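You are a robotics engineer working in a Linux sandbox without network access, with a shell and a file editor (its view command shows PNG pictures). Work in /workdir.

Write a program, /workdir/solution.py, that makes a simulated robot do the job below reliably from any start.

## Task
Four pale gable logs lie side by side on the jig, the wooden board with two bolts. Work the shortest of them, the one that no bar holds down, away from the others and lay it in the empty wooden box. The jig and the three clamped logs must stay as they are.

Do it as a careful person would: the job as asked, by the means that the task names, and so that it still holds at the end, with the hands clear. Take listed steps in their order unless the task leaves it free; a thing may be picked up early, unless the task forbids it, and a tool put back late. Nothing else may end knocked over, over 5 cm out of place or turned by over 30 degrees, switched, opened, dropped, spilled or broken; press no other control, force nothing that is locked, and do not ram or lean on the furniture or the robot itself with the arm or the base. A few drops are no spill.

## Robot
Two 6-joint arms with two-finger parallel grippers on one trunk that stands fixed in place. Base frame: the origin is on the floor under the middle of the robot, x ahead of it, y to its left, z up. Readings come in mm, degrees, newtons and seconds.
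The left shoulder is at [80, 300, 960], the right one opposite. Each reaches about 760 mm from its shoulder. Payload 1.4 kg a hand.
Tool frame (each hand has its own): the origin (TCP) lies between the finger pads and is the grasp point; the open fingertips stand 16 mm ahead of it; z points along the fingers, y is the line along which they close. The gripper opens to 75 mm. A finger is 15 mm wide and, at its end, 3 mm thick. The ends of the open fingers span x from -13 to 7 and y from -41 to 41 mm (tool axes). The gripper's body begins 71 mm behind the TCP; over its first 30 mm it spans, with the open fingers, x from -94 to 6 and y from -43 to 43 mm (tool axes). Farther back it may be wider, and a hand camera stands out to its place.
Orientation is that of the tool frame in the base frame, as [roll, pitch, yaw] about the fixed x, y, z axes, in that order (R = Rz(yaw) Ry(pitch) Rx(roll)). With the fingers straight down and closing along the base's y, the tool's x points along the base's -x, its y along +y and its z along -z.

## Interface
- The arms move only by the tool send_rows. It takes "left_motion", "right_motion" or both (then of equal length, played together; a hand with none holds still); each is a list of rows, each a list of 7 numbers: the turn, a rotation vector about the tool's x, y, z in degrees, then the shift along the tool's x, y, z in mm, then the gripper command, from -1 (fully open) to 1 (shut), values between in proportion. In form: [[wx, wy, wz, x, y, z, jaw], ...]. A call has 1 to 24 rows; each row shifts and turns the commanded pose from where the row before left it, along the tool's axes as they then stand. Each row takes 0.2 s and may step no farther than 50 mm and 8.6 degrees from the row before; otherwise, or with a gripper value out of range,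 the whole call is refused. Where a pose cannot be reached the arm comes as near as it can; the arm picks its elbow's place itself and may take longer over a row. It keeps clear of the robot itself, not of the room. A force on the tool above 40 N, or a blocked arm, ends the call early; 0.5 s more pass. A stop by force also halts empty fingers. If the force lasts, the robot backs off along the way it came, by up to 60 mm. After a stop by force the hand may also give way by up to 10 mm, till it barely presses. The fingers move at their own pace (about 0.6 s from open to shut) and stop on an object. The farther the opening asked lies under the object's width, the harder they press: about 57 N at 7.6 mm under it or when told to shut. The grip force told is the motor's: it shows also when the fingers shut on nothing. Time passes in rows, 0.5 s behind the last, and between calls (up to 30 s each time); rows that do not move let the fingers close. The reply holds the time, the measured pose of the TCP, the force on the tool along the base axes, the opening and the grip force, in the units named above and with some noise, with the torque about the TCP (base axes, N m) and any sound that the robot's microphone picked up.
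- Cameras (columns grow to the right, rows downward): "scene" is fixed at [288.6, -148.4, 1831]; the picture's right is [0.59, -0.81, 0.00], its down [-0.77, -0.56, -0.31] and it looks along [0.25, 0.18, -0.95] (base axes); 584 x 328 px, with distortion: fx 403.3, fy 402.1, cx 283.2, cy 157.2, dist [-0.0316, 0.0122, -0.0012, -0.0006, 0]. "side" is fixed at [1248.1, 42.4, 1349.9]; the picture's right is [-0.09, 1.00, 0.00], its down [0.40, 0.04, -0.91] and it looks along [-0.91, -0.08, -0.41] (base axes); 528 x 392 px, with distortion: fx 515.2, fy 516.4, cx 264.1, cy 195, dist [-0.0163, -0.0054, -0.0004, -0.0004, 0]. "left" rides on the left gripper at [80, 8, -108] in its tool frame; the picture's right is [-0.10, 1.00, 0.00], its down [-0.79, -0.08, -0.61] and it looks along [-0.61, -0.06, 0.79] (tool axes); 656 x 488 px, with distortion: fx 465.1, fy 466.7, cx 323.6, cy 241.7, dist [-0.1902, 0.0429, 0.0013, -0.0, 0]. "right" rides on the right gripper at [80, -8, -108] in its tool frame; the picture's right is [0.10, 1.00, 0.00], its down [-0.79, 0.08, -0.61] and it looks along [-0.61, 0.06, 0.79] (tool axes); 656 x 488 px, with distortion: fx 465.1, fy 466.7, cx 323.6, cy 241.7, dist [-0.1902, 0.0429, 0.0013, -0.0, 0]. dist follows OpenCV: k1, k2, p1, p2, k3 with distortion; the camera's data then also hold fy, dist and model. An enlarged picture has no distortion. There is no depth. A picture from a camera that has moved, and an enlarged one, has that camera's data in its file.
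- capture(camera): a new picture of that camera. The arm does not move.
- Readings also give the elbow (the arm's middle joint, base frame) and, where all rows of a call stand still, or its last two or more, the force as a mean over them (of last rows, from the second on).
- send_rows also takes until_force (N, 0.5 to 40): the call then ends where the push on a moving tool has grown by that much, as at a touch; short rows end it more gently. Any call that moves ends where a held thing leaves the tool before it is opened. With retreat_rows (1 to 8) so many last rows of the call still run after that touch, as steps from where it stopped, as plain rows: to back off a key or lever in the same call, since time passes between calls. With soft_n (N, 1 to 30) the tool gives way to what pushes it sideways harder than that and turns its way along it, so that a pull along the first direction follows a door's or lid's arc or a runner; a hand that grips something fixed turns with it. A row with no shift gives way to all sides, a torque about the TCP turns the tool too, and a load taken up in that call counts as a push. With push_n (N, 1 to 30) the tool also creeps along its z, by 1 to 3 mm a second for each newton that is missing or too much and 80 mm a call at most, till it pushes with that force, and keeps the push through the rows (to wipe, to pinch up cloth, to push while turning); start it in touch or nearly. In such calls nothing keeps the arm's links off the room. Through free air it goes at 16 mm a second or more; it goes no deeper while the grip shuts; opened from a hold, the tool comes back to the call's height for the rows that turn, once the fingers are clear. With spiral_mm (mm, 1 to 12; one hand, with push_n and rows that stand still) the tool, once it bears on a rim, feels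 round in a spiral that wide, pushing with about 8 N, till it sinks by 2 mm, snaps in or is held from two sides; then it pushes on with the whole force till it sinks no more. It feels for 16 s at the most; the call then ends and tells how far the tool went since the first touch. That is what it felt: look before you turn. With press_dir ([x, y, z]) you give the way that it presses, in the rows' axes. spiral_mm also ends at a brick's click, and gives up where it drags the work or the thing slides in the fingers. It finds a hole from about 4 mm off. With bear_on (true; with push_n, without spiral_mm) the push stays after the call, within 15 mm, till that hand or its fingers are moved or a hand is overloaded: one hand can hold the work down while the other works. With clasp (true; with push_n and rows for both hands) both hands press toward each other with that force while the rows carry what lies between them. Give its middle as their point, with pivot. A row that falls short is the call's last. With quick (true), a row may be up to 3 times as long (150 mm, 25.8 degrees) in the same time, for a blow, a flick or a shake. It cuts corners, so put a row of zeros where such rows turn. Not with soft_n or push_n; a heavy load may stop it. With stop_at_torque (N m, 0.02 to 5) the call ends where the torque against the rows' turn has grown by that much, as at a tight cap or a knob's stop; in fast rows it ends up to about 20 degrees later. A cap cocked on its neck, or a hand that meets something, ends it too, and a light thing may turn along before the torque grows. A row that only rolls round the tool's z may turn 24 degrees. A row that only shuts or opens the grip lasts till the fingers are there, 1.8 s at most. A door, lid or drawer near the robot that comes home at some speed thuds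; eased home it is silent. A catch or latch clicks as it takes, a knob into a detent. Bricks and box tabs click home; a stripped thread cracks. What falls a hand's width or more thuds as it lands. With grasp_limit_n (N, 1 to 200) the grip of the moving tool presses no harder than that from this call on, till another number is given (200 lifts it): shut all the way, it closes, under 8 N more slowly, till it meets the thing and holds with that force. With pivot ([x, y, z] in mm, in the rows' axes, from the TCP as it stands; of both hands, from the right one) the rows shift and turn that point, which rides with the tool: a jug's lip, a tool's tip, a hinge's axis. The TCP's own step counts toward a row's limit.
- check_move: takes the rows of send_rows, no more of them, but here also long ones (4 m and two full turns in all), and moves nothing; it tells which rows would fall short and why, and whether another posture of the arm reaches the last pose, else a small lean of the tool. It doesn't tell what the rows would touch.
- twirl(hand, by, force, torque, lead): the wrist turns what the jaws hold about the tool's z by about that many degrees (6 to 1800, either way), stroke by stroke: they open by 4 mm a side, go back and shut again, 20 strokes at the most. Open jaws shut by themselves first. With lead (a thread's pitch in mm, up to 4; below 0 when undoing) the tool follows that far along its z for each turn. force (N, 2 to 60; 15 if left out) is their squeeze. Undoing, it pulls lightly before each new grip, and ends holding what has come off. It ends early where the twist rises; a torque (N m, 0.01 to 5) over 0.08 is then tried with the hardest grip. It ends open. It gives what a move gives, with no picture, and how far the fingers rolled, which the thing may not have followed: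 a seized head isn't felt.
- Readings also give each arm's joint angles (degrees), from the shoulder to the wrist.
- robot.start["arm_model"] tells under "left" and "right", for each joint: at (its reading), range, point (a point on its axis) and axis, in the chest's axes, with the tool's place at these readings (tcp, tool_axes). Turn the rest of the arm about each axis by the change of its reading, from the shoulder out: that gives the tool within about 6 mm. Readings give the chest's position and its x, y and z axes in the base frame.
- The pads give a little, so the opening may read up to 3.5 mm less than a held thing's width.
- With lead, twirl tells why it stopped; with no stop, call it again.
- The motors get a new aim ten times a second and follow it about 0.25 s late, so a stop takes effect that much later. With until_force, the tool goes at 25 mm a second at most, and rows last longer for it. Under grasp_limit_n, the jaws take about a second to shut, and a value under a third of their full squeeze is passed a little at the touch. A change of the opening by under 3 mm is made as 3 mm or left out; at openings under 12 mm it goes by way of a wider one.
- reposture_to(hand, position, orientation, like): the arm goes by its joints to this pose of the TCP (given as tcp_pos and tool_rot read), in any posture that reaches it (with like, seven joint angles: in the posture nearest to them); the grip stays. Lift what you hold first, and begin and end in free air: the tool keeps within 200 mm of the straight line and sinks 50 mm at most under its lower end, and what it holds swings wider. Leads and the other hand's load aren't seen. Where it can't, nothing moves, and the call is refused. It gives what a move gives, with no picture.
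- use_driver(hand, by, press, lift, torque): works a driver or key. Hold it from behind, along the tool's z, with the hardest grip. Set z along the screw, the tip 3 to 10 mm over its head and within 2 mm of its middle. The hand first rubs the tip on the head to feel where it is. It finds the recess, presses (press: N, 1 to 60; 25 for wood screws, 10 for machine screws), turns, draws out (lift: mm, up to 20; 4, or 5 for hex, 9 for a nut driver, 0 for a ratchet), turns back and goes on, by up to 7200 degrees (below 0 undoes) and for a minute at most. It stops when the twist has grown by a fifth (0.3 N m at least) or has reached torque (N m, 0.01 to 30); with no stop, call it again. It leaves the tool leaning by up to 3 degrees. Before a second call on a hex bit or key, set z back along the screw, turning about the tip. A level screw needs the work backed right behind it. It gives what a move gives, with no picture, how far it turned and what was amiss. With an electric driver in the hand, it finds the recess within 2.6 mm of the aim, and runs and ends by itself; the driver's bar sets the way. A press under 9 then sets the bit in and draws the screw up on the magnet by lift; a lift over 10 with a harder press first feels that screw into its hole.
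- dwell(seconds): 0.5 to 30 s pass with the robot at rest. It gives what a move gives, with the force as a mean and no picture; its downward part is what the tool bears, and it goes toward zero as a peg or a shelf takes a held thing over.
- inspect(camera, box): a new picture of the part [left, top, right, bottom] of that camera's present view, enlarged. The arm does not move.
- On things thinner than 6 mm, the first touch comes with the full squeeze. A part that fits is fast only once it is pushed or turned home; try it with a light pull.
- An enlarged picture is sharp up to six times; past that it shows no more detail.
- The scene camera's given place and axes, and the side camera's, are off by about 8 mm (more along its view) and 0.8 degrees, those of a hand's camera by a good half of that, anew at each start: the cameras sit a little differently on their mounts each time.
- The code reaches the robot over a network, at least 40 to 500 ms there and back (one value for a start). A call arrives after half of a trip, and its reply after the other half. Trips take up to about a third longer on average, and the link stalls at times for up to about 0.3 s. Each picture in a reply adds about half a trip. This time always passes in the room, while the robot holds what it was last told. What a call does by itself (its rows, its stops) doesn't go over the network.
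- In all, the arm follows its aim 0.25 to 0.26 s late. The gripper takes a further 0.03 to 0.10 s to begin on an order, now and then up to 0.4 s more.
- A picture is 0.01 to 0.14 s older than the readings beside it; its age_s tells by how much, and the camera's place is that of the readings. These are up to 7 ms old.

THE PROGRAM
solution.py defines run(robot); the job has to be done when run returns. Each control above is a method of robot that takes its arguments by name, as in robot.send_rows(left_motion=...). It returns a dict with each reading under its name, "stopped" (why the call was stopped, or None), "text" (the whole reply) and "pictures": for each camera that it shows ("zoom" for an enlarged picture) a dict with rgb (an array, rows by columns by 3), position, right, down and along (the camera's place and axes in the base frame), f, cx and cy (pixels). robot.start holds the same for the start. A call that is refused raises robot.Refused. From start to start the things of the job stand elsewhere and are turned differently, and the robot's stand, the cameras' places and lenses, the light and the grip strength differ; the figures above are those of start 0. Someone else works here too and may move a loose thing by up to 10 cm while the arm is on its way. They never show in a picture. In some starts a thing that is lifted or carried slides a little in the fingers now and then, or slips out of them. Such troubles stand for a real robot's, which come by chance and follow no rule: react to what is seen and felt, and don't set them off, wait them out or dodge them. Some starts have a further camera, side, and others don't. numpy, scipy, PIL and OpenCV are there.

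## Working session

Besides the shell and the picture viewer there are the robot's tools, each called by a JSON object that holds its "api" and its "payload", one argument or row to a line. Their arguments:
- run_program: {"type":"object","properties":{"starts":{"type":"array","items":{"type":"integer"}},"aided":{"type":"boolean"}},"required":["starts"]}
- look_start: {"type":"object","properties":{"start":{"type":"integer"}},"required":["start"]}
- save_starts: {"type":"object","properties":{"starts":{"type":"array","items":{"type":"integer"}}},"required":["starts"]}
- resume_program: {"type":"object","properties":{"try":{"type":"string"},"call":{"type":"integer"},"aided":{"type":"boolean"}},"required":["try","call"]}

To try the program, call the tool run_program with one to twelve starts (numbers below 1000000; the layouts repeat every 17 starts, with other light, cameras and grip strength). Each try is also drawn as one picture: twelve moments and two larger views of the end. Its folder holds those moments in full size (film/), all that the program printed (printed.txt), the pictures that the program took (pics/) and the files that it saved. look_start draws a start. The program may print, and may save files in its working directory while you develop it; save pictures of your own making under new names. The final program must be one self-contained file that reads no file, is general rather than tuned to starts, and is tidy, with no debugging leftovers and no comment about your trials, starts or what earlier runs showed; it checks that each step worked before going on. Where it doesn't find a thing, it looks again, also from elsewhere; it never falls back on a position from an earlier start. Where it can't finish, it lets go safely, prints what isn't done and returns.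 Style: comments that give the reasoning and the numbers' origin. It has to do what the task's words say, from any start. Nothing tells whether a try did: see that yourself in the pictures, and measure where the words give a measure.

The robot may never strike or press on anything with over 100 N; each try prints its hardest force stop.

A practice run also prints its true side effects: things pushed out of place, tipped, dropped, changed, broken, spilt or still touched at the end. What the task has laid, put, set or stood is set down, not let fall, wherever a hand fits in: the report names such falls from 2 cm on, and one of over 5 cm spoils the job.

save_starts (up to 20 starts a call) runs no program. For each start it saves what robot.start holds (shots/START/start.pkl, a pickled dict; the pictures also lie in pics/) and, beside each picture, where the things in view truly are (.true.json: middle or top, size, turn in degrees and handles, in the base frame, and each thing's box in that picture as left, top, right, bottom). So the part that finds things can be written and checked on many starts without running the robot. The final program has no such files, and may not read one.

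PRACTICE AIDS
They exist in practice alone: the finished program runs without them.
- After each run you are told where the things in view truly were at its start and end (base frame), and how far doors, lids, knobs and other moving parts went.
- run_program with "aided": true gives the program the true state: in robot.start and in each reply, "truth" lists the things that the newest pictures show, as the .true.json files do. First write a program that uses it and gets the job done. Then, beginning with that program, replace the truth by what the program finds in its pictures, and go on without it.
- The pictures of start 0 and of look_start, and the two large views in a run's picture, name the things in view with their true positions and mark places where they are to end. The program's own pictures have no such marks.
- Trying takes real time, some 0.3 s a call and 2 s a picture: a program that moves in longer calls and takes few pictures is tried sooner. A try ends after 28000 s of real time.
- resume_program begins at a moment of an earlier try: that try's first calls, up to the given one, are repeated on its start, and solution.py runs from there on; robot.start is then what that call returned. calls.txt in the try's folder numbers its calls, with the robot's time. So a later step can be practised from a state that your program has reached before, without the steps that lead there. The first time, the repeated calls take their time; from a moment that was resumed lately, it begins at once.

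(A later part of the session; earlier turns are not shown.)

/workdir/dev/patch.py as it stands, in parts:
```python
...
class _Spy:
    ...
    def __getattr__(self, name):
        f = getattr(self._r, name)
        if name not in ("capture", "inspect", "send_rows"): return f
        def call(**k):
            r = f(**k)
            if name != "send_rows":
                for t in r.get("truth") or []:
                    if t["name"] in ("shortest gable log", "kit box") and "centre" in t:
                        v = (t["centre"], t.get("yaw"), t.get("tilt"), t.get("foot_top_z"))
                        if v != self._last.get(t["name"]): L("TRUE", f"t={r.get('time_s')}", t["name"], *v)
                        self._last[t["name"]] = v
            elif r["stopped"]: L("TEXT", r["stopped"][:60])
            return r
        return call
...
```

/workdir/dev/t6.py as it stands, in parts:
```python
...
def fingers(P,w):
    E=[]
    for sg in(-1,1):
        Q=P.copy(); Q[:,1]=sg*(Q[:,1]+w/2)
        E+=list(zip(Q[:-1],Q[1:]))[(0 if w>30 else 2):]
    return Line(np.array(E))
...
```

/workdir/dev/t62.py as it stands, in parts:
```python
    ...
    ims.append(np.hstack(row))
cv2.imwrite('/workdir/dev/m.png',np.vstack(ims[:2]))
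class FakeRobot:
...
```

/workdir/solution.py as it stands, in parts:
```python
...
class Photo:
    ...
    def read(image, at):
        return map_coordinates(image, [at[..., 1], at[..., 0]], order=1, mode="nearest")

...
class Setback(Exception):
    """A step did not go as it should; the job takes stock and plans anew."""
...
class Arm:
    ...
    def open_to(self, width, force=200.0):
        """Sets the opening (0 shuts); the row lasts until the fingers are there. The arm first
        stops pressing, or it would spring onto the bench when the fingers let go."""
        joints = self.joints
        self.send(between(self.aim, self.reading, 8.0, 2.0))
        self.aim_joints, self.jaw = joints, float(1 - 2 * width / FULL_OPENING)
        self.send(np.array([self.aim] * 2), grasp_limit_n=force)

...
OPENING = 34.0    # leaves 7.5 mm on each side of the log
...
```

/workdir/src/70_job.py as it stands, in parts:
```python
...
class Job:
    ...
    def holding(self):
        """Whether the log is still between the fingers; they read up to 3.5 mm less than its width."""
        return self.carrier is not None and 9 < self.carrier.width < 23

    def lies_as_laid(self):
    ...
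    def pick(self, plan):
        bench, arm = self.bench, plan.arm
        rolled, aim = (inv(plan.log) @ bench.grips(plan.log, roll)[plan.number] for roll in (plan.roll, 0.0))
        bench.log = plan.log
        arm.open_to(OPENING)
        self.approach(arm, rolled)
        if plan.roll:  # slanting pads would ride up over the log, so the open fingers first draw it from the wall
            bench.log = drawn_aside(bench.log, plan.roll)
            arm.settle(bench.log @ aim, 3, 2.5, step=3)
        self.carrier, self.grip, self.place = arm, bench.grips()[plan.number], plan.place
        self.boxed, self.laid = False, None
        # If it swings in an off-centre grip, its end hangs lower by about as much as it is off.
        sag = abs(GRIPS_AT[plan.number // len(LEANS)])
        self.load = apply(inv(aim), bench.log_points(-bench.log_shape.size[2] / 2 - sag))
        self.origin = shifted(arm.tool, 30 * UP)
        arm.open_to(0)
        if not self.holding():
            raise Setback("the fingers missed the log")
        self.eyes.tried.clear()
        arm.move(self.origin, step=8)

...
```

```bash
cd /workdir && cut -c1-200 runs/061_start4000/log.txt | grep -v "move to" | head -80
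```

```text
clear_hands t=1
TRUE t=None shortest gable log [483.0, 212.0, 881.0] -50.0 28 [870.0, 892.0]
TRUE t=None kit box [552.0, -136.0, 900.0] -66.0 0 [870.0, 930.0]
  fit#1 FING 0.82 d [-0.   0.6  5.4] [ 0.4  0.1 -0.2]
  fit#2 FING 0.89 d [-1.5  4.3  1.8] [ 0.   0.1 -0.2]
  fit#3 JIG 0.73 d [-4.8 -3.7 10.9] [-0. -0.  0.]
  fit#4 BOX 0.87 d [-3.3 -0.5 10.8] [-0.2 -0.3  0. ]
  fit#5 JIG 0.77 d [-0.3 -0.7 12.9] [ 0.1  0.  -0.1]
  log_in#6 scene r=70 score 0.79 LOGp- [479.4 215.5 880.7] [  0.    0.  130.9]
  fit#7 JIG 0.73 d [-0.5 -0.4 12.7] [ 0. -0.  0.]
  log_in#8 scene r=170 score 0.86 LOGp- [479.8 215.9 880.7] [  0.    0.  130.7]
SURVEY jig [614.1 234.7 886.4] [ 0.  -4.5  0.6] box [ 550.1 -132.9  870. ] [  0.    0.  -66.2] log [479.8 215.9 880.7] [  0.    0.  130.7] in jig [-134.6  -17.5    4.9] [  3.4  -2.9 130. ] front [429.
  dest left 14.1
PLAN (12.1, 'left', -49, -2, 38, '[543.9 -96.3 885.7] [  0.    0.  -46.2]') roll 0.0
pick t=11
    l open_to 34.0 {} [313.4 359.  999.8] w 34.2
  fit#9 hJIGBOX 0.61 d [ 9.6  0.2 18.8] [-0.3 -3.6  1.1]
  sight 0.61 error [-5.3  3.2 -7.2] [ 0.3  3.6 -1.1]
  fit#10 LOG 0.40 d [1.4 0.1 1.4] [ 1.4 -0.5 -0.5]
  fit#11 LOGe 0.44 d [-3.2 -2.2  1.8] [-0.2  1.3 -0.5]
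  fit#12 LOGp+ 0.72 d [-0.2 -1.3 -0.2] [ 0.2 -0.5 -0.5]
  fit#13 LOGp- 0.37 d [-0.8 -0.9  0.4] [ 0.1  0.1 -0.5]
  fit#14 hJIGBOX 0.63 d [-0.3 -2.6  1.6] [-0.4 -0.   0. ]
  sight 0.63 error [-5.   5.6 -8.5] [ 0.7  3.6 -1.1]
  fit#15 LOG 0.36 d [2.2 0.5 1.8] [ 2.8 -0.6 -0.1]
  fit#16 LOGe 0.43 d [-2.5 -1.3  1.1] [-0.2  1.7 -0.3]
  fit#17 LOGp+ 0.69 d [ 0.3 -0.5 -0.2] [ 0.1 -0.1 -0.1]
  fit#18 LOGp- 0.33 d [-0.2 -0.4  0.6] [ 0.4  0.4 -0.1]
  fit#19 hJIGBOX 0.60 d [-0.7 -0.8  1.2] [-0.2 -0.1  0. ]
  sight 0.6 error [-4.3  6.3 -9.6] [ 0.9  3.7 -1.1]
  fit#20 LOG 0.21 d [2.1 0.4 2.6] [ 1.4  0.2 -0.1]
  fit#21 LOGe 0.31 d [-1.8 -1.9  0.2] [-0.5  1.8 -0.2]
  fit#22 LOGp+ 0.62 d [ 0.1 -0.   0.1] [-0.1  0.1 -0. ]
  fit#23 LOGp- 0.27 d [ 0.1 -0.5  1.2] [0.4 0.4 0.1]
    l open_to 0 {} [475.1 221.1 887.9] w 22.3
deliver t=14
TRUE t=None shortest gable log [547.0, -85.0, 948.0] -46.0 30 [935.0, 962.0]
  fit#24 hBOX 0.56 d [ -5.5 -15.   11.9] [-3.1  0.7  0.4]
  sight 0.56 error [  0.6  16.9 -18.5] [ 3.9  3.1 -1.3]
  fit#25 BOX 0.59 d [ 0. -0.  0.] [-0. -0.  0.]
  fit#26 LOGp+ 0.57 d [-1.2  1.3  0.2] [-1.8  1.4  0.5]
  load [544.9 -82.3 948.8] grip [-6.2  0.   5.5]
TRUE t=None shortest gable log [543.0, -97.0, 927.0] -46.0 26 [915.0, 939.0]
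  fit#27 hBOX 0.65 d [-0.2 -0.8 -0.3] [-0.   0.  -0.1]
  sight 0.65 error [  0.7  17.7 -18.2] [ 4.   3.1 -1.2]
  fit#28 BOX 0.65 d [-0. -0.  0.] [-0.  0. -0.]
  fit#29 LOGp+ 0.55 d [-0.2  0.1 -0.1] [-1.8  1.6  0.5]
  load [540.9 -95.  927.3] grip [-6.   0.1  5.6]
set_down t=16
    l open_to 0 {'force': 5} [534.4 -88.3 921.6] w 23.0
    l open_to 34.0 {} [544.  -95.5 891.8] w 34.2
clear_hands t=16
    l open_to 75.0 {} [309.8 372.9 991. ] w 74.9
TRUE t=None shortest gable log [553.0, -102.0, 882.0] -46.0 0 [875.0, 889.0]
TRUE t=None kit box [552.0, -136.0, 900.0] -67.0 0 [870.0, 930.0]
  fit#30 JIG 0.74 d [-0.2 -0.2 12.3] [-0.1  0.  -0. ]
  fit#31 BOX 0.87 d [ 0.1 -0.1 12.7] [-0.1 -0.3  0. ]
  fit#32 BOX 0.85 d [-0.   0.1 12.9] [-0.1 -0.2  0. ]
  log_in#33 scene r=70 score 0.87 LOG [551. -99. 882.] [  0.    0.  134.1]
SURVEY jig [613.9 234.5 886.4] [ 0.  -4.5  0.6] box [ 550.2 -133.   870. ] [  0.    0.  -66.2] log [551. -99. 882.] [  0.    0.  134.1] in jig [ -66.3 -332.8    0.8] [  3.3  -3.1 133.4] front [429.6 1
```

View /workdir/runs/061_start4000/film.png

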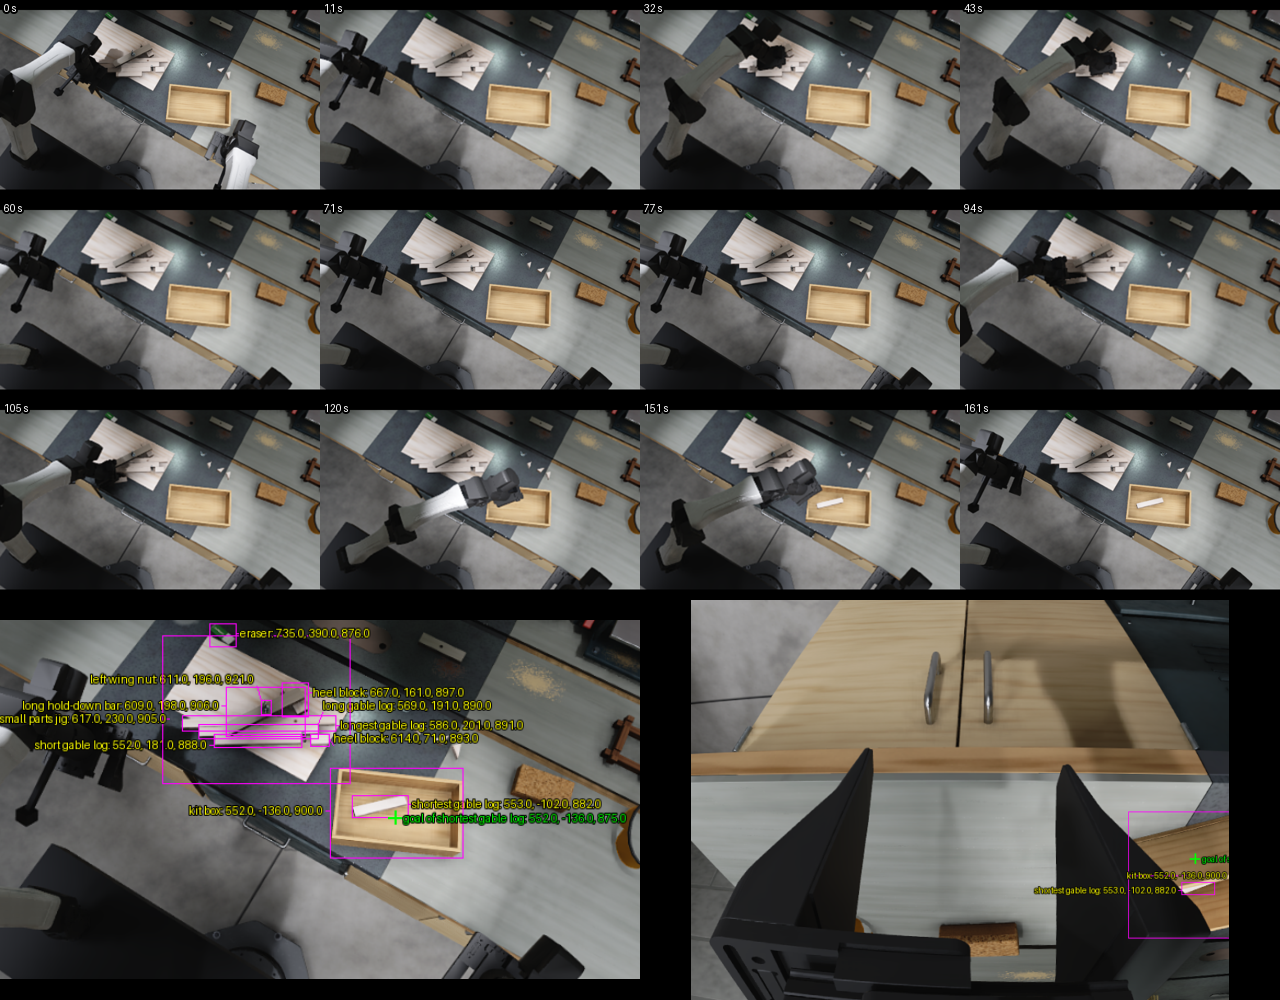

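```bash
cd /workdir && python - <<'EOF'
def sub(f,a,b):
    s=open(f).read(); assert s.count(a)==1,(f,a,s.count(a)); open(f,'w').write(s.replace(a,b))
sub('src/70_job.py','''        """Whether the log is still between the fingers; they read up to 3.5 mm less than its width."""
        return self.carrier is not None and 9 < self.carrier.width < 23
''','''        """Whether the log is still between the fingers. It is 14 mm thick and 23.4 across its
        corners, and they read up to 3.5 mm less."""
        return self.carrier is not None and 9 < self.carrier.width < 24
''')
sub('src/70_job.py','''        if not self.holding():
            raise Setback("the fingers missed the log")
''','''        if not self.holding():
            arm.open_to(OPENING)  # whatever they have caught instead must stay where it is
            raise Setback("the fingers missed the log")
''')
EOF
dev/build.sh; awk 'length>120' solution.py; python dev/t44.py 2>&1 | grep -c CRASH; python -m pyflakes solution.py 2>&1 | head; cp solution.py dev/solution_v10.py; rm -rf dev/src_v10; cp -r src dev/src_v10; md5sum solution.py; diff dev/solution_v9.py solution.py
```

```text
1381 solution.py
0
python3.13: No module named pyflakes
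ef3a03891055ea24216ac558f5eb4856  solution.py
116d115
<         self.size = blocks[0][1]
119a119
>         self.size = np.ptp(self.edges, axis=(0, 1))
176a177,178
> # Sliding off the board, it may stay propped on the 9 mm edge by one corner, rolled by asin(9 / 18.8).
> PROPPED_LOGS = [Shape([(pose(R=about(0, roll)), LOGS[0].size)], tint=-1.0) for roll in (29, -29)]
751a754,758
>     def log_shapes(self, T):
>         """The sides on which a log at about this pose may lie; it can be propped only beside the board."""
>         near_board = JIG.gap(self.jig, apply(T, self.log_points())).min() < 15
>         return LOGS + PROPPED_LOGS if near_board and self.ground(T[None, :3, 3])[0] < BENCH_Z + 1 else LOGS
> 
997c1004,1005
<         for shape, guess in itertools.product(LOGS, [*self.log_guesses(photo, near, radius, 5), near]):
---
>         guesses = [*self.log_guesses(photo, near, radius, 5), near]
>         for shape, guess in [(shape, guess) for guess in guesses for shape in bench.log_shapes(guess)]:
1021,1022c1029,1030
<         # Each thing that speaks against it costs 15 %: the narrow side, on which only a fall leaves
<         # the log; a place farther off than someone would move it; each time that place was tried in vain.
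---
>         # Each thing that speaks against it costs 15 %: not lying on its broad side, which is rare;
>         # a place farther off than someone would move it; each time that place was tried in vain.
1105,1106c1113,1115
<         """Whether the log is still between the fingers; they read up to 3.5 mm less than its width."""
<         return self.carrier is not None and 9 < self.carrier.width < 23
---
>         """Whether the log is still between the fingers. It is 14 mm thick and 23.4 across its
>         corners, and they read up to 3.5 mm less."""
>         return self.carrier is not None and 9 < self.carrier.width < 24
1156a1166,1175
>     def fit_log(self, photo, shape):
>         """Fits the log as lying on this side: its share of edges, the shape and the pose.
>         Another side than it was seen on must fit clearly better."""
>         bench = self.bench
>         T = shifted(bench.log, (shape.size - bench.log_shape.size) / 2 * UP)
>         # Either end may lie on an edge that it seemed to miss, or the other way round.
>         ends = [(end, [2, 2, 0], 0) for end in apply(T, grid([-50, 50], [0], [0]))]
>         seen, share = fit(photo, shape, T, [(T[:3, 3], [0.5, 0.5, 1.5], [2.5, 2.5, 0.7]), *ends], bench.things(), 3000)
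>         return share - 0.15 * (shape is not bench.log_shape), shape, seen
> 
1164,1168c1183,1186
<             # Either end may lie on an edge that it seemed to miss, or the other way round.
<             ends = [(end, [2, 2, 0], 0) for end in apply(bench.log, grid([-50, 50], [0], [0]))]
<             seen, share = fit(photo, bench.log_shape, bench.log,
<                               [(bench.log[:3, 3], [0.5, 0.5, 1.5], [2.5, 2.5, 0.7]), *ends], bench.things(), 3000)
<             bench.log = seen if share > 0.35 else bench.log
---
>             share, shape, seen = max((self.fit_log(photo, shape) for shape in bench.log_shapes(bench.log)),
>                                      key=lambda found: found[0])
>             if share > 0.35:
>                 bench.log_shape, bench.log = shape, seen
1235a1254
>             arm.open_to(OPENING)  # whatever they have caught instead must stay where it is
```

{"api": "run_program", "payload": {
  "starts": [5000,5001,5002,5003,5004,5005,5006,5007,5008,5009,5010,5011],
  "aided": false
}}

```text
start 5000: the program ran to its end; ended at 220 s after 109 calls; force stops 0; side effects: none; picture: runs/062_start5000/film.png
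truly, at the start (base frame, mm): shortest gable log middle [536.0, 121.0, 887.0], turned -60.0 degrees; kit box top [567.0, -278.0, 875.0], turned 10.0 degrees; short gable log middle [552.0, 131.0, 888.0], turned -60.0 degrees; long gable log middle [569.0, 141.0, 890.0], turned -60.0 degrees; longest gable log middle [586.0, 151.0, 891.0], turned -60.0 degrees; small parts jig middle [617.0, 180.0, 905.0], turned -90.0 degrees; long hold-down bar middle [609.0, 147.0, 906.0], turned -33.0 degrees; kit box middle [567.0, -278.0, 900.0], turned 10.0 degrees; left wing nut middle [611.0, 145.0, 921.0], turned -90.0 degrees; heel block middle [667.0, 111.0, 897.0], turned -120.0 degrees; eraser middle [735.0, 340.0, 876.0], turned -102.0 degrees; heel block middle [615.0, 21.0, 893.0], turned -60.0 degrees; pine offcut middle [741.0, -240.0, 877.0], turned -133.0 degrees
truly, at the end (base frame, mm): shortest gable log middle [554.0, -278.0, 882.0], turned 10.0 degrees; kit box top [567.0, -277.0, 875.0], turned 10.0 degrees; kit box middle [567.0, -277.0, 900.0], turned 10.0 degrees; short gable log middle [552.0, 131.0, 888.0], turned -60.0 degrees; long gable log middle [569.0, 141.0, 890.0], turned -60.0 degrees; longest gable log middle [586.0, 151.0, 891.0], turned -60.0 degrees; long hold-down bar middle [609.0, 147.0, 906.0], turned -33.0 degrees; left wing nut middle [611.0, 145.0, 921.0], turned -90.0 degrees; small parts jig middle [617.0, 180.0, 905.0], turned -90.0 degrees
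The shortest log lies in the box.

start 5001: the program ran to its end; ended at 215 s after 107 calls; force stops 0; side effects: none; picture: runs/062_start5001/film.png
truly, at the start (base frame, mm): shortest gable log middle [536.0, 121.0, 887.0], turned -60.0 degrees; kit box top [563.0, -208.0, 875.0], turned -120.0 degrees; short gable log middle [552.0, 131.0, 888.0], turned -60.0 degrees; long gable log middle [569.0, 141.0, 890.0], turned -60.0 degrees; longest gable log middle [586.0, 151.0, 891.0], turned -60.0 degrees; small parts jig middle [617.0, 180.0, 905.0], turned -90.0 degrees; long hold-down bar middle [609.0, 147.0, 906.0], turned -33.0 degrees; left wing nut middle [611.0, 145.0, 921.0], turned -90.0 degrees; kit box middle [563.0, -208.0, 900.0], turned -120.0 degrees; heel block middle [667.0, 111.0, 897.0], turned -120.0 degrees; eraser middle [735.0, 340.0, 876.0], turned -102.0 degrees; heel block middle [615.0, 21.0, 893.0], turned -60.0 degrees; pine offcut middle [741.0, -240.0, 877.0], turned -133.0 degrees
truly, at the end (base frame, mm): shortest gable log middle [556.0, -219.0, 882.0], turned 60.0 degrees; kit box top [563.0, -208.0, 875.0], turned -120.0 degrees; kit box middle [563.0, -208.0, 900.0], turned -120.0 degrees; short gable log middle [553.0, 131.0, 888.0], turned -60.0 degrees; long gable log middle [569.0, 141.0, 890.0], turned -60.0 degrees; longest gable log middle [586.0, 151.0, 891.0], turned -60.0 degrees; small parts jig middle [617.0, 180.0, 905.0], turned -90.0 degrees; long hold-down bar middle [609.0, 147.0, 906.0], turned -33.0 degrees; left wing nut middle [611.0, 145.0, 921.0], turned -90.0 degrees; eraser middle [735.0, 340.0, 876.0], turned -102.0 degrees; heel block middle [667.0, 111.0,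 897.0], turned -120.0 degrees; sanding block middle [750.0, -420.0, 885.0], turned -82.0 degrees
The shortest log lies in the box.

start 5002: the program ran to its end; ended at 195 s after 111 calls; force stops 0; side effects: none; picture: runs/062_start5002/film.png
truly, at the start (base frame, mm): shortest gable log middle [586.0, 221.0, 887.0], turned -60.0 degrees; kit box top [614.0, -109.0, 875.0], turned -125.0 degrees; short gable log middle [602.0, 231.0, 888.0], turned -60.0 degrees; long gable log middle [619.0, 241.0, 890.0], turned -60.0 degrees; longest gable log middle [636.0, 251.0, 891.0], turned -60.0 degrees; long hold-down bar middle [659.0, 247.0, 906.0], turned -33.0 degrees; left wing nut middle [661.0, 245.0, 921.0], turned -90.0 degrees; small parts jig middle [667.0, 280.0, 905.0], turned -90.0 degrees; kit box middle [614.0, -109.0, 900.0], turned -125.0 degrees; heel block middle [665.0, 121.0, 893.0], turned -60.0 degrees; heel block middle [717.0, 211.0, 897.0], turned -120.0 degrees; sanding block middle [800.0, -320.0, 885.0], turned -82.0 degrees; eraser middle [785.0, 440.0, 876.0], turned -102.0 degrees; pine offcut middle [791.0, -140.0, 877.0], turned -133.0 degrees; pine offcut middle [800.0, -95.0, 877.0], turned -9.0 degrees
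truly, at the end (base frame, mm): shortest gable log middle [601.0, -128.0, 882.0], turned 54.0 degrees; kit box top [614.0, -109.0, 875.0], turned -125.0 degrees; short gable log middle [603.0, 231.0, 888.0], turned -60.0 degrees; long gable log middle [619.0, 241.0, 890.0], turned -60.0 degrees; longest gable log middle [636.0, 251.0, 891.0], turned -60.0 degrees; left wing nut middle [661.0, 245.0, 921.0], turned -90.0 degrees; long hold-down bar middle [659.0, 247.0, 906.0], turned -33.0 degrees; small parts jig middle [667.0, 280.0, 905.0], turned -90.0 degrees; kit box middle [614.0, -109.0, 900.0], turned -125.0 degrees; heel block middle [665.0, 121.0, 893.0], turned -60.0 degrees; heel block middle [717.0, 211.0, 897.0], turned -120.0 degrees
The shortest log lies in the box.

start 5003: the program ran to its end; ended at 216 s after 107 calls; force stops 0; side effects: none; picture: runs/062_start5003/film.png
truly, at the start (base frame, mm): shortest gable log middle [536.0, 171.0, 887.0], turned -60.0 degrees; kit box top [552.0, -136.0, 875.0], turned -66.0 degrees; short gable log middle [552.0, 181.0, 888.0], turned -60.0 degrees; long gable log middle [569.0, 191.0, 890.0], turned -60.0 degrees; longest gable log middle [586.0, 201.0, 891.0], turned -60.0 degrees; kit box middle [552.0, -136.0, 900.0], turned -66.0 degrees; small parts jig middle [617.0, 230.0, 905.0], turned -90.0 degrees; long hold-down bar middle [609.0, 197.0, 906.0], turned -33.0 degrees; left wing nut middle [611.0, 195.0, 921.0], turned -90.0 degrees; heel block middle [667.0, 161.0, 897.0], turned -120.0 degrees; heel block middle [615.0, 71.0, 893.0], turned -60.0 degrees; eraser middle [735.0, 390.0, 876.0], turned -102.0 degrees; sanding block middle [750.0, -370.0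, 885.0], turned -82.0 degrees; pine offcut middle [741.0, -190.0, 877.0], turned -133.0 degrees; pine offcut middle [750.0, -145.0, 877.0], turned -9.0 degrees; pine offcut middle [744.0, -100.0, 877.0], turned -125.0 degrees
truly, at the end (base frame, mm): shortest gable log middle [545.0, -114.0, 882.0], turned -26.0 degrees; kit box top [552.0, -136.0, 875.0], turned -67.0 degrees; short gable log middle [552.0, 181.0, 888.0], turned -60.0 degrees; long gable log middle [569.0, 191.0, 890.0], turned -60.0 degrees; longest gable log middle [586.0, 201.0, 891.0], turned -60.0 degrees; long hold-down bar middle [609.0, 197.0, 906.0], turned -33.0 degrees; left wing nut middle [611.0, 195.0, 921.0], turned -90.0 degrees; small parts jig middle [617.0, 230.0, 905.0], turned -90.0 degrees; kit box middle [552.0, -136.0, 900.0], turned -67.0 degrees; heel block middle [667.0, 161.0, 897.0], turned -120.0 degrees; heel block middle [614.0, 71.0, 893.0], turned -60.0 degrees
truly, parts that move: left cupboard door turns from 0 (shut) to 110 (open) degrees: 0 at the start, 0 to 0 on the way, 0 at the end
The shortest log lies in the box.

start 5004: the program ran to its end; ended at 228 s after 107 calls; force stops 0; side effects: none; picture: runs/062_start5004/film.png
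truly, at the start (base frame, mm): shortest gable log middle [586.0, 121.0, 887.0], turned -60.0 degrees; kit box top [580.0, -299.0, 875.0], turned -170.0 degrees; short gable log middle [602.0, 131.0, 888.0], turned -60.0 degrees; long gable log middle [619.0, 141.0, 890.0], turned -60.0 degrees; kit box middle [580.0, -299.0, 900.0], turned -170.0 degrees; longest gable log middle [636.0, 151.0, 891.0], turned -60.0 degrees; small parts jig middle [667.0, 180.0, 905.0], turned -90.0 degrees; long hold-down bar middle [659.0, 147.0, 906.0], turned -33.0 degrees; left wing nut middle [661.0, 145.0, 921.0], turned -90.0 degrees; heel block middle [717.0, 111.0, 897.0], turned -120.0 degrees; heel block middle [665.0, 21.0, 893.0], turned -60.0 degrees; eraser middle [785.0, 340.0, 876.0], turned -102.0 degrees
truly, at the end (base frame, mm): shortest gable log middle [560.0, -302.0, 882.0], turned 10.0 degrees; kit box top [580.0, -299.0, 875.0], turned -170.0 degrees; kit box middle [580.0, -299.0, 900.0], turned -170.0 degrees; short gable log middle [603.0, 131.0, 888.0], turned -60.0 degrees; long gable log middle [619.0, 141.0, 890.0], turned -60.0 degrees; longest gable log middle [636.0, 151.0, 891.0], turned -60.0 degrees; small parts jig middle [667.0, 180.0, 905.0], turned -90.0 degrees; long hold-down bar middle [659.0, 147.0, 906.0], turned -33.0 degrees; left wing nut middle [661.0, 145.0, 921.0], turned -90.0 degrees
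The shortest log lies in the box.

start 5005: the program ran to its end; ended at 386 s after 183 calls; force stops 0; side effects: none; picture: runs/062_start5005/film.png
truly, at the start (base frame, mm): shortest gable log middle [586.0, 221.0, 887.0], turned -60.0 degrees; kit box top [628.0, -59.0, 875.0], turned -1.0 degrees; short gable log middle [602.0, 231.0, 888.0], turned -60.0 degrees; long gable log middle [619.0, 241.0, 890.0], turned -60.0 degrees; longest gable log middle [636.0, 251.0, 891.0], turned -60.0 degrees; long hold-down bar middle [659.0, 247.0, 906.0], turned -33.0 degrees; left wing nut middle [661.0, 245.0, 921.0], turned -90.0 degrees; small parts jig middle [667.0, 280.0, 905.0], turned -90.0 degrees; heel block middle [665.0, 121.0, 893.0], turned -60.0 degrees; heel block middle [717.0, 211.0, 897.0], turned -120.0 degrees; kit box middle [628.0, -59.0, 900.0], turned -1.0 degrees; sanding block middle [800.0, -320.0, 885.0], turned -82.0 degrees; eraser middle [785.0, 440.0, 876.0], turned -102.0 degrees; pine offcut middle [791.0, -140.0, 877.0], turned -133.0 degrees; pine offcut middle [800.0, -95.0, 877.0], turned -9.0 degrees
truly, at the end (base frame, mm): shortest gable log middle [610.0, -49.0, 882.0], turned 9.0 degrees; kit box top [628.0, -59.0, 875.0], turned -1.0 degrees; short gable log middle [603.0, 231.0, 888.0], turned -59.0 degrees; long gable log middle [620.0, 241.0, 890.0], turned -59.0 degrees; longest gable log middle [636.0, 251.0, 891.0], turned -59.0 degrees; long hold-down bar middle [659.0, 247.0, 906.0], turned -32.0 degrees; left wing nut middle [661.0, 245.0, 921.0], turned -90.0 degrees; small parts jig middle [667.0, 280.0, 905.0], turned -90.0 degrees
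Setback: the log is not where it was seen
Setback: the left arm was stopped: stopped in row 5 (left hand): the held thing left the tool; the commanded pose is now the measured one
The shortest log lies in the box.

start 5006: the program ran to its end; ended at 199 s after 111 calls; force stops 0; side effects: none; picture: runs/062_start5006/film.png
truly, at the start (base frame, mm): shortest gable log middle [586.0, 171.0, 887.0], turned -60.0 degrees; kit box top [602.0, -129.0, 875.0], turned -41.0 degrees; short gable log middle [602.0, 181.0, 888.0], turned -60.0 degrees; long gable log middle [619.0, 191.0, 890.0], turned -60.0 degrees; longest gable log middle [636.0, 201.0, 891.0], turned -60.0 degrees; kit box middle [602.0, -129.0, 900.0], turned -41.0 degrees; long hold-down bar middle [659.0, 197.0, 906.0], turned -33.0 degrees; small parts jig middle [667.0, 230.0, 905.0], turned -90.0 degrees; left wing nut middle [661.0, 195.0, 921.0], turned -90.0 degrees; heel block middle [717.0, 161.0, 897.0], turned -120.0 degrees; heel block middle [665.0, 71.0, 893.0], turned -60.0 degrees; eraser middle [785.0, 390.0, 876.0], turned -102.0 degrees; sanding block middle [800.0, -370.0, 885.0], turned -82.0 degrees; pine offcut middle [791.0, -190.0, 877.0], turned -133.0 degrees; pine offcut middle [800.0, -145.0, 877.0], turned -9.0 degrees
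truly, at the end (base frame, mm): shortest gable log middle [591.0, -105.0, 882.0], turned -31.0 degrees; kit box top [602.0, -129.0, 875.0], turned -41.0 degrees; short gable log middle [602.0, 181.0, 888.0], turned -60.0 degrees; long gable log middle [619.0, 191.0, 890.0], turned -60.0 degrees; longest gable log middle [636.0, 201.0, 891.0], turned -60.0 degrees; long hold-down bar middle [659.0, 197.0, 906.0], turned -33.0 degrees; left wing nut middle [661.0, 195.0, 921.0], turned -90.0 degrees; kit box middle [602.0, -129.0, 900.0], turned -41.0 degrees; small parts jig middle [667.0, 230.0, 905.0], turned -90.0 degrees
The shortest log lies in the box.

start 5007: the program ran to its end; ended at 251 s after 109 calls; force stops 0; side effects: none; picture: runs/062_start5007/film.png
truly, at the start (base frame, mm): shortest gable log middle [536.0, 121.0, 887.0], turned -60.0 degrees; kit box top [522.0, -278.0, 875.0], turned -100.0 degrees; kit box middle [522.0, -278.0, 900.0], turned -100.0 degrees; short gable log middle [552.0, 131.0, 888.0], turned -60.0 degrees; long gable log middle [569.0, 141.0, 890.0], turned -60.0 degrees; longest gable log middle [586.0, 151.0, 891.0], turned -60.0 degrees; small parts jig middle [617.0, 180.0, 905.0], turned -90.0 degrees; long hold-down bar middle [609.0, 147.0, 906.0], turned -33.0 degrees; left wing nut middle [611.0, 145.0, 921.0], turned -90.0 degrees; heel block middle [667.0, 111.0, 897.0], turned -120.0 degrees; eraser middle [735.0, 340.0, 876.0], turned -102.0 degrees; heel block middle [615.0, 21.0, 893.0], turned -60.0 degrees; pine offcut middle [741.0, -240.0, 877.0], turned -133.0 degrees
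truly, at the end (base frame, mm): shortest gable log middle [523.0, -290.0, 882.0], turned 80.0 degrees; kit box top [522.0, -278.0, 875.0], turned -100.0 degrees; kit box middle [522.0, -278.0, 900.0], turned -100.0 degrees; short gable log middle [553.0, 131.0, 888.0], turned -60.0 degrees; long gable log middle [569.0, 141.0, 890.0], turned -60.0 degrees; longest gable log middle [586.0, 151.0, 891.0], turned -60.0 degrees; small parts jig middle [617.0, 180.0, 905.0], turned -90.0 degrees; long hold-down bar middle [609.0, 147.0, 906.0], turned -33.0 degrees; left wing nut middle [611.0, 145.0, 921.0], turned -90.0 degrees; eraser middle [735.0, 340.0, 876.0], turned -102.0 degrees; heel block middle [667.0, 111.0, 897.0], turned -120.0 degrees; sanding block middle [750.0, -420.0, 885.0], turned -82.0 degrees; pine offcut middle [741.0, -240.0, 877.0], turned -133.0 degrees
The shortest log lies in the box.

start 5008: the program ran to its end; ended at 239 s after 111 calls; force stops 0; side effects: none; picture: runs/062_start5008/film.png
truly, at the start (base frame, mm): shortest gable log middle [586.0, 171.0, 887.0], turned -60.0 degrees; kit box top [641.0, -127.0, 875.0], turned 77.0 degrees; short gable log middle [602.0, 181.0, 888.0], turned -60.0 degrees; long gable log middle [619.0, 191.0, 890.0], turned -60.0 degrees; longest gable log middle [636.0, 201.0, 891.0], turned -60.0 degrees; long hold-down bar middle [659.0, 197.0, 906.0], turned -33.0 degrees; small parts jig middle [667.0, 230.0, 905.0], turned -90.0 degrees; left wing nut middle [661.0, 195.0, 921.0], turned -90.0 degrees; kit box middle [641.0, -127.0, 900.0], turned 77.0 degrees; heel block middle [717.0, 161.0, 897.0], turned -120.0 degrees; heel block middle [665.0, 71.0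, 893.0], turned -60.0 degrees; eraser middle [785.0, 390.0, 876.0], turned -102.0 degrees; sanding block middle [800.0, -370.0, 885.0], turned -82.0 degrees; pine offcut middle [791.0, -190.0, 877.0], turned -133.0 degrees; pine offcut middle [800.0, -145.0, 877.0], turned -9.0 degrees; pine offcut middle [794.0, -100.0, 877.0], turned -125.0 degrees
truly, at the end (base frame, mm): shortest gable log middle [632.0, -174.0, 882.0], turned 27.0 degrees; kit box top [641.0, -127.0, 875.0], turned 77.0 degrees; short gable log middle [603.0, 181.0, 888.0], turned -60.0 degrees; long gable log middle [619.0, 191.0, 890.0], turned -60.0 degrees; longest gable log middle [636.0, 201.0, 891.0], turned -60.0 degrees; long hold-down bar middle [659.0, 197.0, 906.0], turned -33.0 degrees; left wing nut middle [661.0, 195.0, 921.0], turned -90.0 degrees; small parts jig middle [667.0, 230.0, 905.0], turned -90.0 degrees; kit box middle [641.0, -127.0, 900.0], turned 77.0 degrees
The shortest log lies in the box.

start 5009: the program ran to its end; ended at 140 s after 73 calls; force stops 0; side effects: none; picture: runs/062_start5009/film.png
truly, at the start (base frame, mm): shortest gable log middle [536.0, 221.0, 887.0], turned -60.0 degrees; kit box top [545.0, -73.0, 875.0], turned 178.0 degrees; short gable log middle [552.0, 231.0, 888.0], turned -60.0 degrees; long gable log middle [569.0, 241.0, 890.0], turned -60.0 degrees; longest gable log middle [586.0, 251.0, 891.0], turned -60.0 degrees; long hold-down bar middle [609.0, 247.0, 906.0], turned -33.0 degrees; left wing nut middle [611.0, 245.0, 921.0], turned -90.0 degrees; small parts jig middle [617.0, 280.0, 905.0], turned -90.0 degrees; kit box middle [545.0, -73.0, 900.0], turned 178.0 degrees;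 heel block middle [615.0, 121.0, 893.0], turned -60.0 degrees; heel block middle [667.0, 211.0, 897.0], turned -120.0 degrees; sanding block middle [750.0, -320.0, 885.0], turned -82.0 degrees; eraser middle [735.0, 440.0, 876.0], turned -102.0 degrees; pine offcut middle [741.0, -140.0, 877.0], turned -133.0 degrees; pine offcut middle [750.0, -95.0, 877.0], turned -9.0 degrees; safety glasses middle [761.0, -565.0, 892.0], turned -170.0 degrees
truly, at the end (base frame, mm): shortest gable log middle [520.0, -82.0, 882.0], turned -13.0 degrees; kit box top [545.0, -73.0, 875.0], turned 178.0 degrees; short gable log middle [552.0, 231.0, 888.0], turned -60.0 degrees; long gable log middle [569.0, 241.0, 890.0], turned -60.0 degrees; longest gable log middle [586.0, 251.0, 891.0], turned -60.0 degrees; left wing nut middle [611.0, 245.0, 921.0], turned -90.0 degrees; long hold-down bar middle [609.0, 247.0, 906.0], turned -33.0 degrees; small parts jig middle [617.0, 280.0, 905.0], turned -90.0 degrees; kit box middle [545.0, -73.0, 900.0], turned 178.0 degrees; heel block middle [615.0, 121.0, 893.0], turned -60.0 degrees; heel block middle [667.0, 211.0, 897.0], turned -120.0 degrees
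The shortest log lies in the box.

start 5010: the program ran to its end; ended at 222 s after 106 calls; force stops 0; side effects: none; picture: runs/062_start5010/film.png
truly, at the start (base frame, mm): shortest gable log middle [536.0, 171.0, 887.0], turned -60.0 degrees; kit box top [547.0, -150.0, 875.0], turned -92.0 degrees; short gable log middle [552.0, 181.0, 888.0], turned -60.0 degrees; long gable log middle [569.0, 191.0, 890.0], turned -60.0 degrees; longest gable log middle [586.0, 201.0, 891.0], turned -60.0 degrees; small parts jig middle [617.0, 230.0, 905.0], turned -90.0 degrees; long hold-down bar middle [609.0, 197.0, 906.0], turned -33.0 degrees; left wing nut middle [611.0, 195.0, 921.0], turned -90.0 degrees; kit box middle [547.0, -150.0, 900.0], turned -92.0 degrees; heel block middle [667.0, 161.0, 897.0], turned -120.0 degrees; heel block middle [615.0, 71.0, 893.0], turned -60.0 degrees; eraser middle [735.0, 390.0, 876.0], turned -102.0 degrees; sanding block middle [750.0, -370.0, 885.0], turned -82.0 degrees
truly, at the end (base frame, mm): shortest gable log middle [552.0, -174.0, 882.0], turned 78.0 degrees; kit box top [547.0, -150.0, 875.0], turned -92.0 degrees; short gable log middle [553.0, 181.0, 888.0], turned -59.0 degrees; kit box middle [547.0, -150.0, 900.0], turned -92.0 degrees; long gable log middle [569.0, 191.0, 890.0], turned -60.0 degrees; longest gable log middle [586.0, 201.0, 891.0], turned -60.0 degrees; long hold-down bar middle [609.0, 197.0, 906.0], turned -33.0 degrees; left wing nut middle [611.0, 195.0, 921.0], turned -90.0 degrees; small parts jig middle [617.0, 230.0, 905.0], turned -90.0 degrees; heel block middle [667.0, 161.0, 897.0], turned -120.0 degrees
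The shortest log lies in the box.

start 5011: the program ran to its end; ended at 131 s after 76 calls; force stops 0; side effects: none; picture: runs/062_start5011/film.png
truly, at the start (base frame, mm): shortest gable log middle [536.0, 171.0, 887.0], turned -60.0 degrees; kit box top [546.0, -120.0, 875.0], turned 106.0 degrees; short gable log middle [552.0, 181.0, 888.0], turned -60.0 degrees; long gable log middle [569.0, 191.0, 890.0], turned -60.0 degrees; longest gable log middle [586.0, 201.0, 891.0], turned -60.0 degrees; small parts jig middle [617.0, 230.0, 905.0], turned -90.0 degrees; kit box middle [546.0, -120.0, 900.0], turned 106.0 degrees; long hold-down bar middle [609.0, 197.0, 906.0], turned -33.0 degrees; left wing nut middle [611.0, 195.0, 921.0], turned -90.0 degrees; heel block middle [667.0, 161.0, 897.0], turned -120.0 degrees; heel block middle [615.0, 71.0, 893.0], turned -60.0 degrees; eraser middle [735.0, 390.0, 876.0], turned -102.0 degrees; sanding block middle [750.0, -370.0, 885.0], turned -82.0 degrees; pine offcut middle [741.0, -190.0, 877.0], turned -133.0 degrees; pine offcut middle [750.0, -145.0, 877.0], turned -9.0 degrees; pine offcut middle [744.0, -100.0, 877.0], turned -125.0 degrees
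truly, at the end (base frame, mm): shortest gable log middle [542.0, -82.0, 882.0], turned -54.0 degrees; kit box top [546.0, -120.0, 875.0], turned 106.0 degrees; short gable log middle [553.0, 181.0, 888.0], turned -59.0 degrees; long gable log middle [569.0, 191.0, 890.0], turned -60.0 degrees; longest gable log middle [586.0, 201.0, 891.0], turned -60.0 degrees; left wing nut middle [611.0, 195.0, 921.0], turned -90.0 degrees; long hold-down bar middle [609.0, 197.0, 906.0], turned -33.0 degrees; small parts jig middle [617.0, 230.0, 905.0], turned -90.0 degrees; kit box middle [546.0, -120.0, 900.0], turned 106.0 degrees; heel block middle [667.0, 161.0, 897.0], turned -120.0 degrees; heel block middle [615.0, 71.0, 893.0], turned -60.0 degrees; eraser middle [735.0, 390.0, 876.0], turned -102.0 degrees
The shortest log lies in the box.
```

View /workdir/runs/062_start5005/film.png

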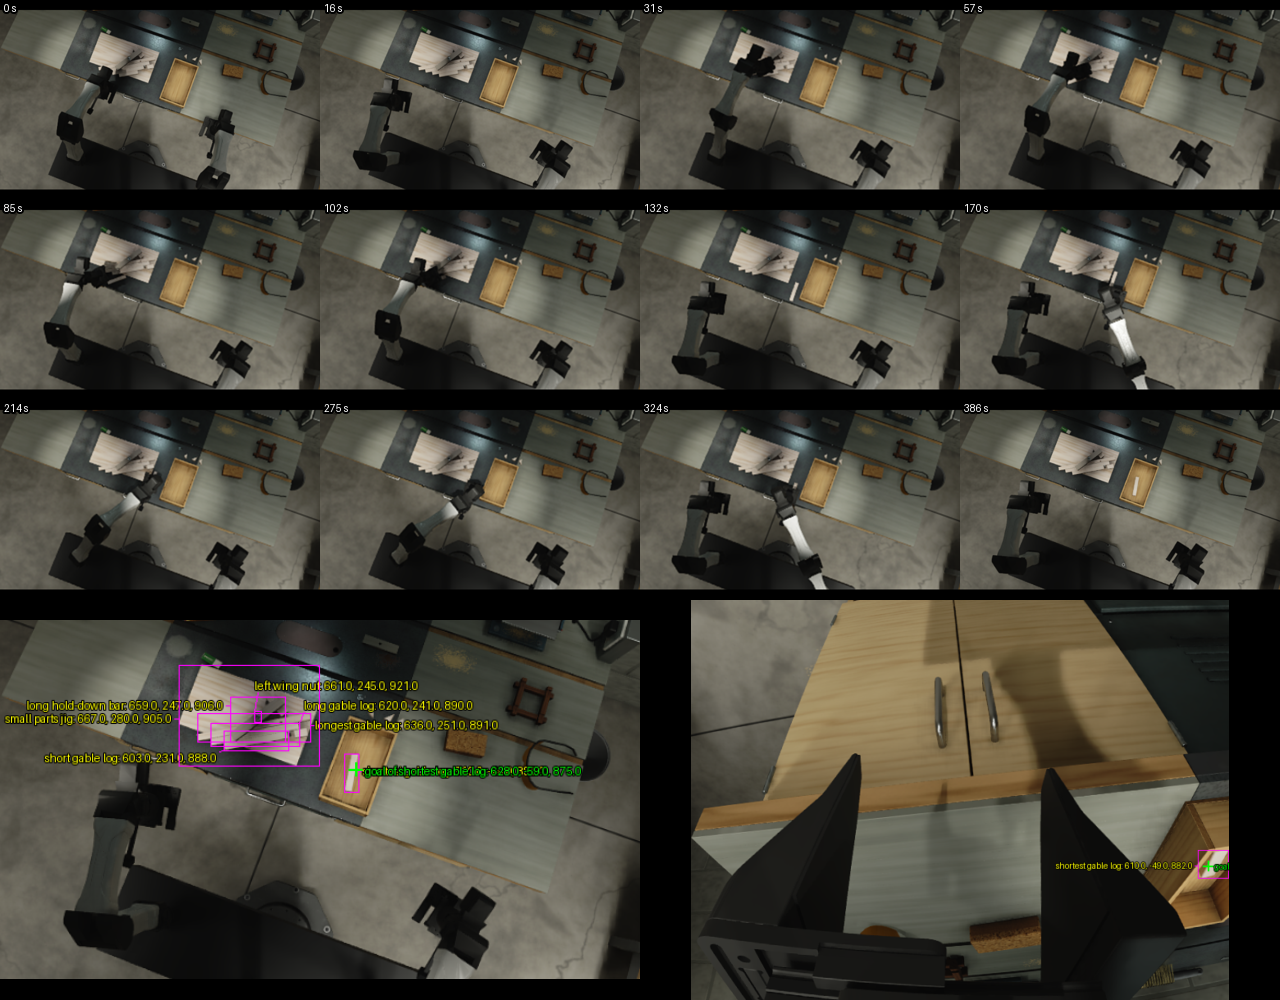

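```bash
cd /workdir && cat runs/062_start5005/printed.txt; awk '{printf "%s:%s:%s  ",$1,$2,$4}' runs/062_start5005/calls.txt | sed 's/send_rows/m/g;s/inspect/i/g;s/capture/c/g;s/dwell/d/g'; echo; ls runs/062_start5005/pics/*.png | xargs -n1 basename | tr '\n' ' '; for d in runs/062_*; do echo $d $(cat $d/printed.txt | wc -l); done
```

```text
Setback: the log is not where it was seen
Setback: the left arm was stopped: stopped in row 5 (left hand): the held thing left the tool; the commanded pose is now the measured one
The shortest log lies in the box.
1:2.5:m  2:5.2:m  3:5.6:c  4:8.4:m  5:11.1:m  6:11.5:c  7:12.5:c  8:14.9:i  9:15.8:c  10:18.0:i  11:18.9:c  12:19.7:i  13:20.5:i  14:23.2:m  15:25.1:m  16:30.9:m  17:35.6:m  18:37.4:d  19:37.8:c  20:40.9:m  21:42.7:d  22:43.1:c  23:45.5:m  24:47.4:d  25:47.7:c  26:50.6:m  27:51.9:m  28:57.2:m  29:59.1:m  30:64.9:m  31:66.0:m  32:67.8:m  33:68.2:i  34:69.1:i  35:70.0:i  36:79.2:m  37:80.7:m  38:85.0:m  39:86.8:d  40:87.2:c  41:90.0:m  42:91.9:d  43:92.3:c  44:94.8:m  45:96.7:d  46:97.0:c  47:99.9:m  48:101.2:m  49:102.3:m  50:103.8:m  51:105.5:m  52:108.8:m  53:110.7:d  54:111.0:c  55:113.2:m  56:114.3:m  57:115.4:m  58:116.7:m  59:118.5:m  60:122.2:m  61:123.7:m  62:125.2:m  63:127.3:m  64:131.8:m  65:132.9:m  66:134.4:m  67:134.7:i  68:135.6:i  69:136.5:i  70:145.7:m  71:147.2:m  72:152.9:m  73:158.6:m  74:161.4:m  75:163.2:d  76:163.6:c  77:170.4:m  78:176.1:m  79:178.2:m  80:179.2:m  81:180.7:m  82:181.1:i  83:182.0:i  84:182.9:i  85:192.0:m  86:193.7:m  87:197.8:m  88:199.7:d  89:200.1:c  90:202.7:m  91:204.6:d  92:205.0:c  93:207.4:m  94:209.3:d  95:209.7:c  96:212.3:m  97:213.6:m  98:214.7:m  99:215.8:m  100:216.9:m  101:218.0:m  102:219.2:m  103:220.7:m  104:222.4:m  105:224.7:m  106:229.2:m  107:230.3:reposture_to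  108:231.4:m  109:233.1:m  110:233.4:i  111:234.3:i  112:235.2:i  113:245.1:m  114:246.5:m  115:250.5:m  116:252.3:d  117:252.7:c  118:255.4:m  119:257.3:d  120:257.7:c  121:260.2:m  122:262.0:d  123:262.4:c  124:265.3:m  125:266.6:m  126:267.6:m  127:269.5:m  128:271.2:m  129:272.9:m  130:274.8:d  131:275.2:c  132:277.1:m  133:278.2:m  134:279.2:m  135:280.5:m  136:285.2:m  137:286.4:m  138:287.9:m  139:290.0:m  140:294.8:m  141:295.9:m  142:297.5:m  143:297.9:i  144:298.8:i  145:299.6:i  146:307.8:m  147:309.3:m  148:315.0:m  149:319.5:m  150:321.4:d  151:321.8:c  152:324.3:m  153:326.2:d  154:326.6:c  155:328.9:m  156:330.8:d  157:331.1:c  158:333.9:m  159:335.1:m  160:336.4:m  161:337.9:m  162:341.0:m  163:344.7:m  164:346.6:d  165:347.0:c  166:349.4:m  167:351.9:m  168:353.8:d  169:354.2:c  170:356.4:m  171:358.2:m  172:362.3:m  173:363.8:m  174:365.4:m  175:367.5:m  176:373.2:m  177:378.9:m  178:381.0:m  179:382.1:m  180:383.7:m  181:384.1:i  182:385.0:i  183:385.9:i  
000_left.png 000_right.png 000_scene.png 000_side.png 004_left.png 008_right.png 009_scene.png 010_zoom.png 011_scene.png 012_zoom.png 013_scene.png 014_zoom.png 015_zoom.png 024_left.png 028_left.png 031_left.png 042_zoom.png 043_zoom.png 044_zoom.png 052_left.png 056_left.png 060_left.png 070_left.png 086_zoom.png 087_zoom.png 088_zoom.png 097_right.png 105_zoom.png 106_zoom.png 107_zoom.png 113_left.png 117_left.png 120_left.png 137_zoom.png 138_zoom.png 139_zoom.png 145_left.png 148_left.png 152_left.png 161_left.png 174_zoom.png 175_zoom.png 176_zoom.png 183_right.png 187_right.png 190_right.png 199_right.png 203_right.png 217_zoom.png 218_zoom.png 219_zoom.png runs/062_start5000 1
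runs/062_start5001 1
runs/062_start5002 1
runs/062_start5003 1
runs/062_start5004 1
runs/062_start5005 3
runs/062_start5006 1
runs/062_start5007 1
runs/062_start5008 1
runs/062_start5009 1
runs/062_start5010 1
runs/062_start5011 1
```

```bash
cd /workdir && python - <<'EOF'
import cv2,numpy as np
R='runs/062_start5005/pics/'
ims=[]
for n in ('088_zoom','107_zoom','139_zoom','176_zoom','219_zoom','217_zoom'):
    im=cv2.imread(R+n+'.png'); s=min(520/im.shape[1],340/im.shape[0]); im=cv2.resize(im,None,fx=s,fy=s)
    c=np.zeros((340,520,3),np.uint8); c[:im.shape[0],:im.shape[1]]=im; cv2.putText(c,n,(5,20),0,.6,(0,255,255),2); ims.append(c)
cv2.imwrite('dev/m.png',np.vstack([np.hstack(ims[:3]),np.hstack(ims[3:])]))
EOF
md5sum solution.py runs/062_start5011/solution.py; grep -n -i "start [0-9]\|trial\|debug\|truth\|open(\|imwrite\|print(" solution.py
```

```text
ef3a03891055ea24216ac558f5eb4856  solution.py
ef3a03891055ea24216ac558f5eb4856  runs/062_start5011/solution.py
1368:                print("The shortest log lies in the box.")
1371:            print("Setback:", setback)
1380:            print("Setback:", setback)
1381:    print("Not done: the shortest log was not seen lying in the box.")
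```

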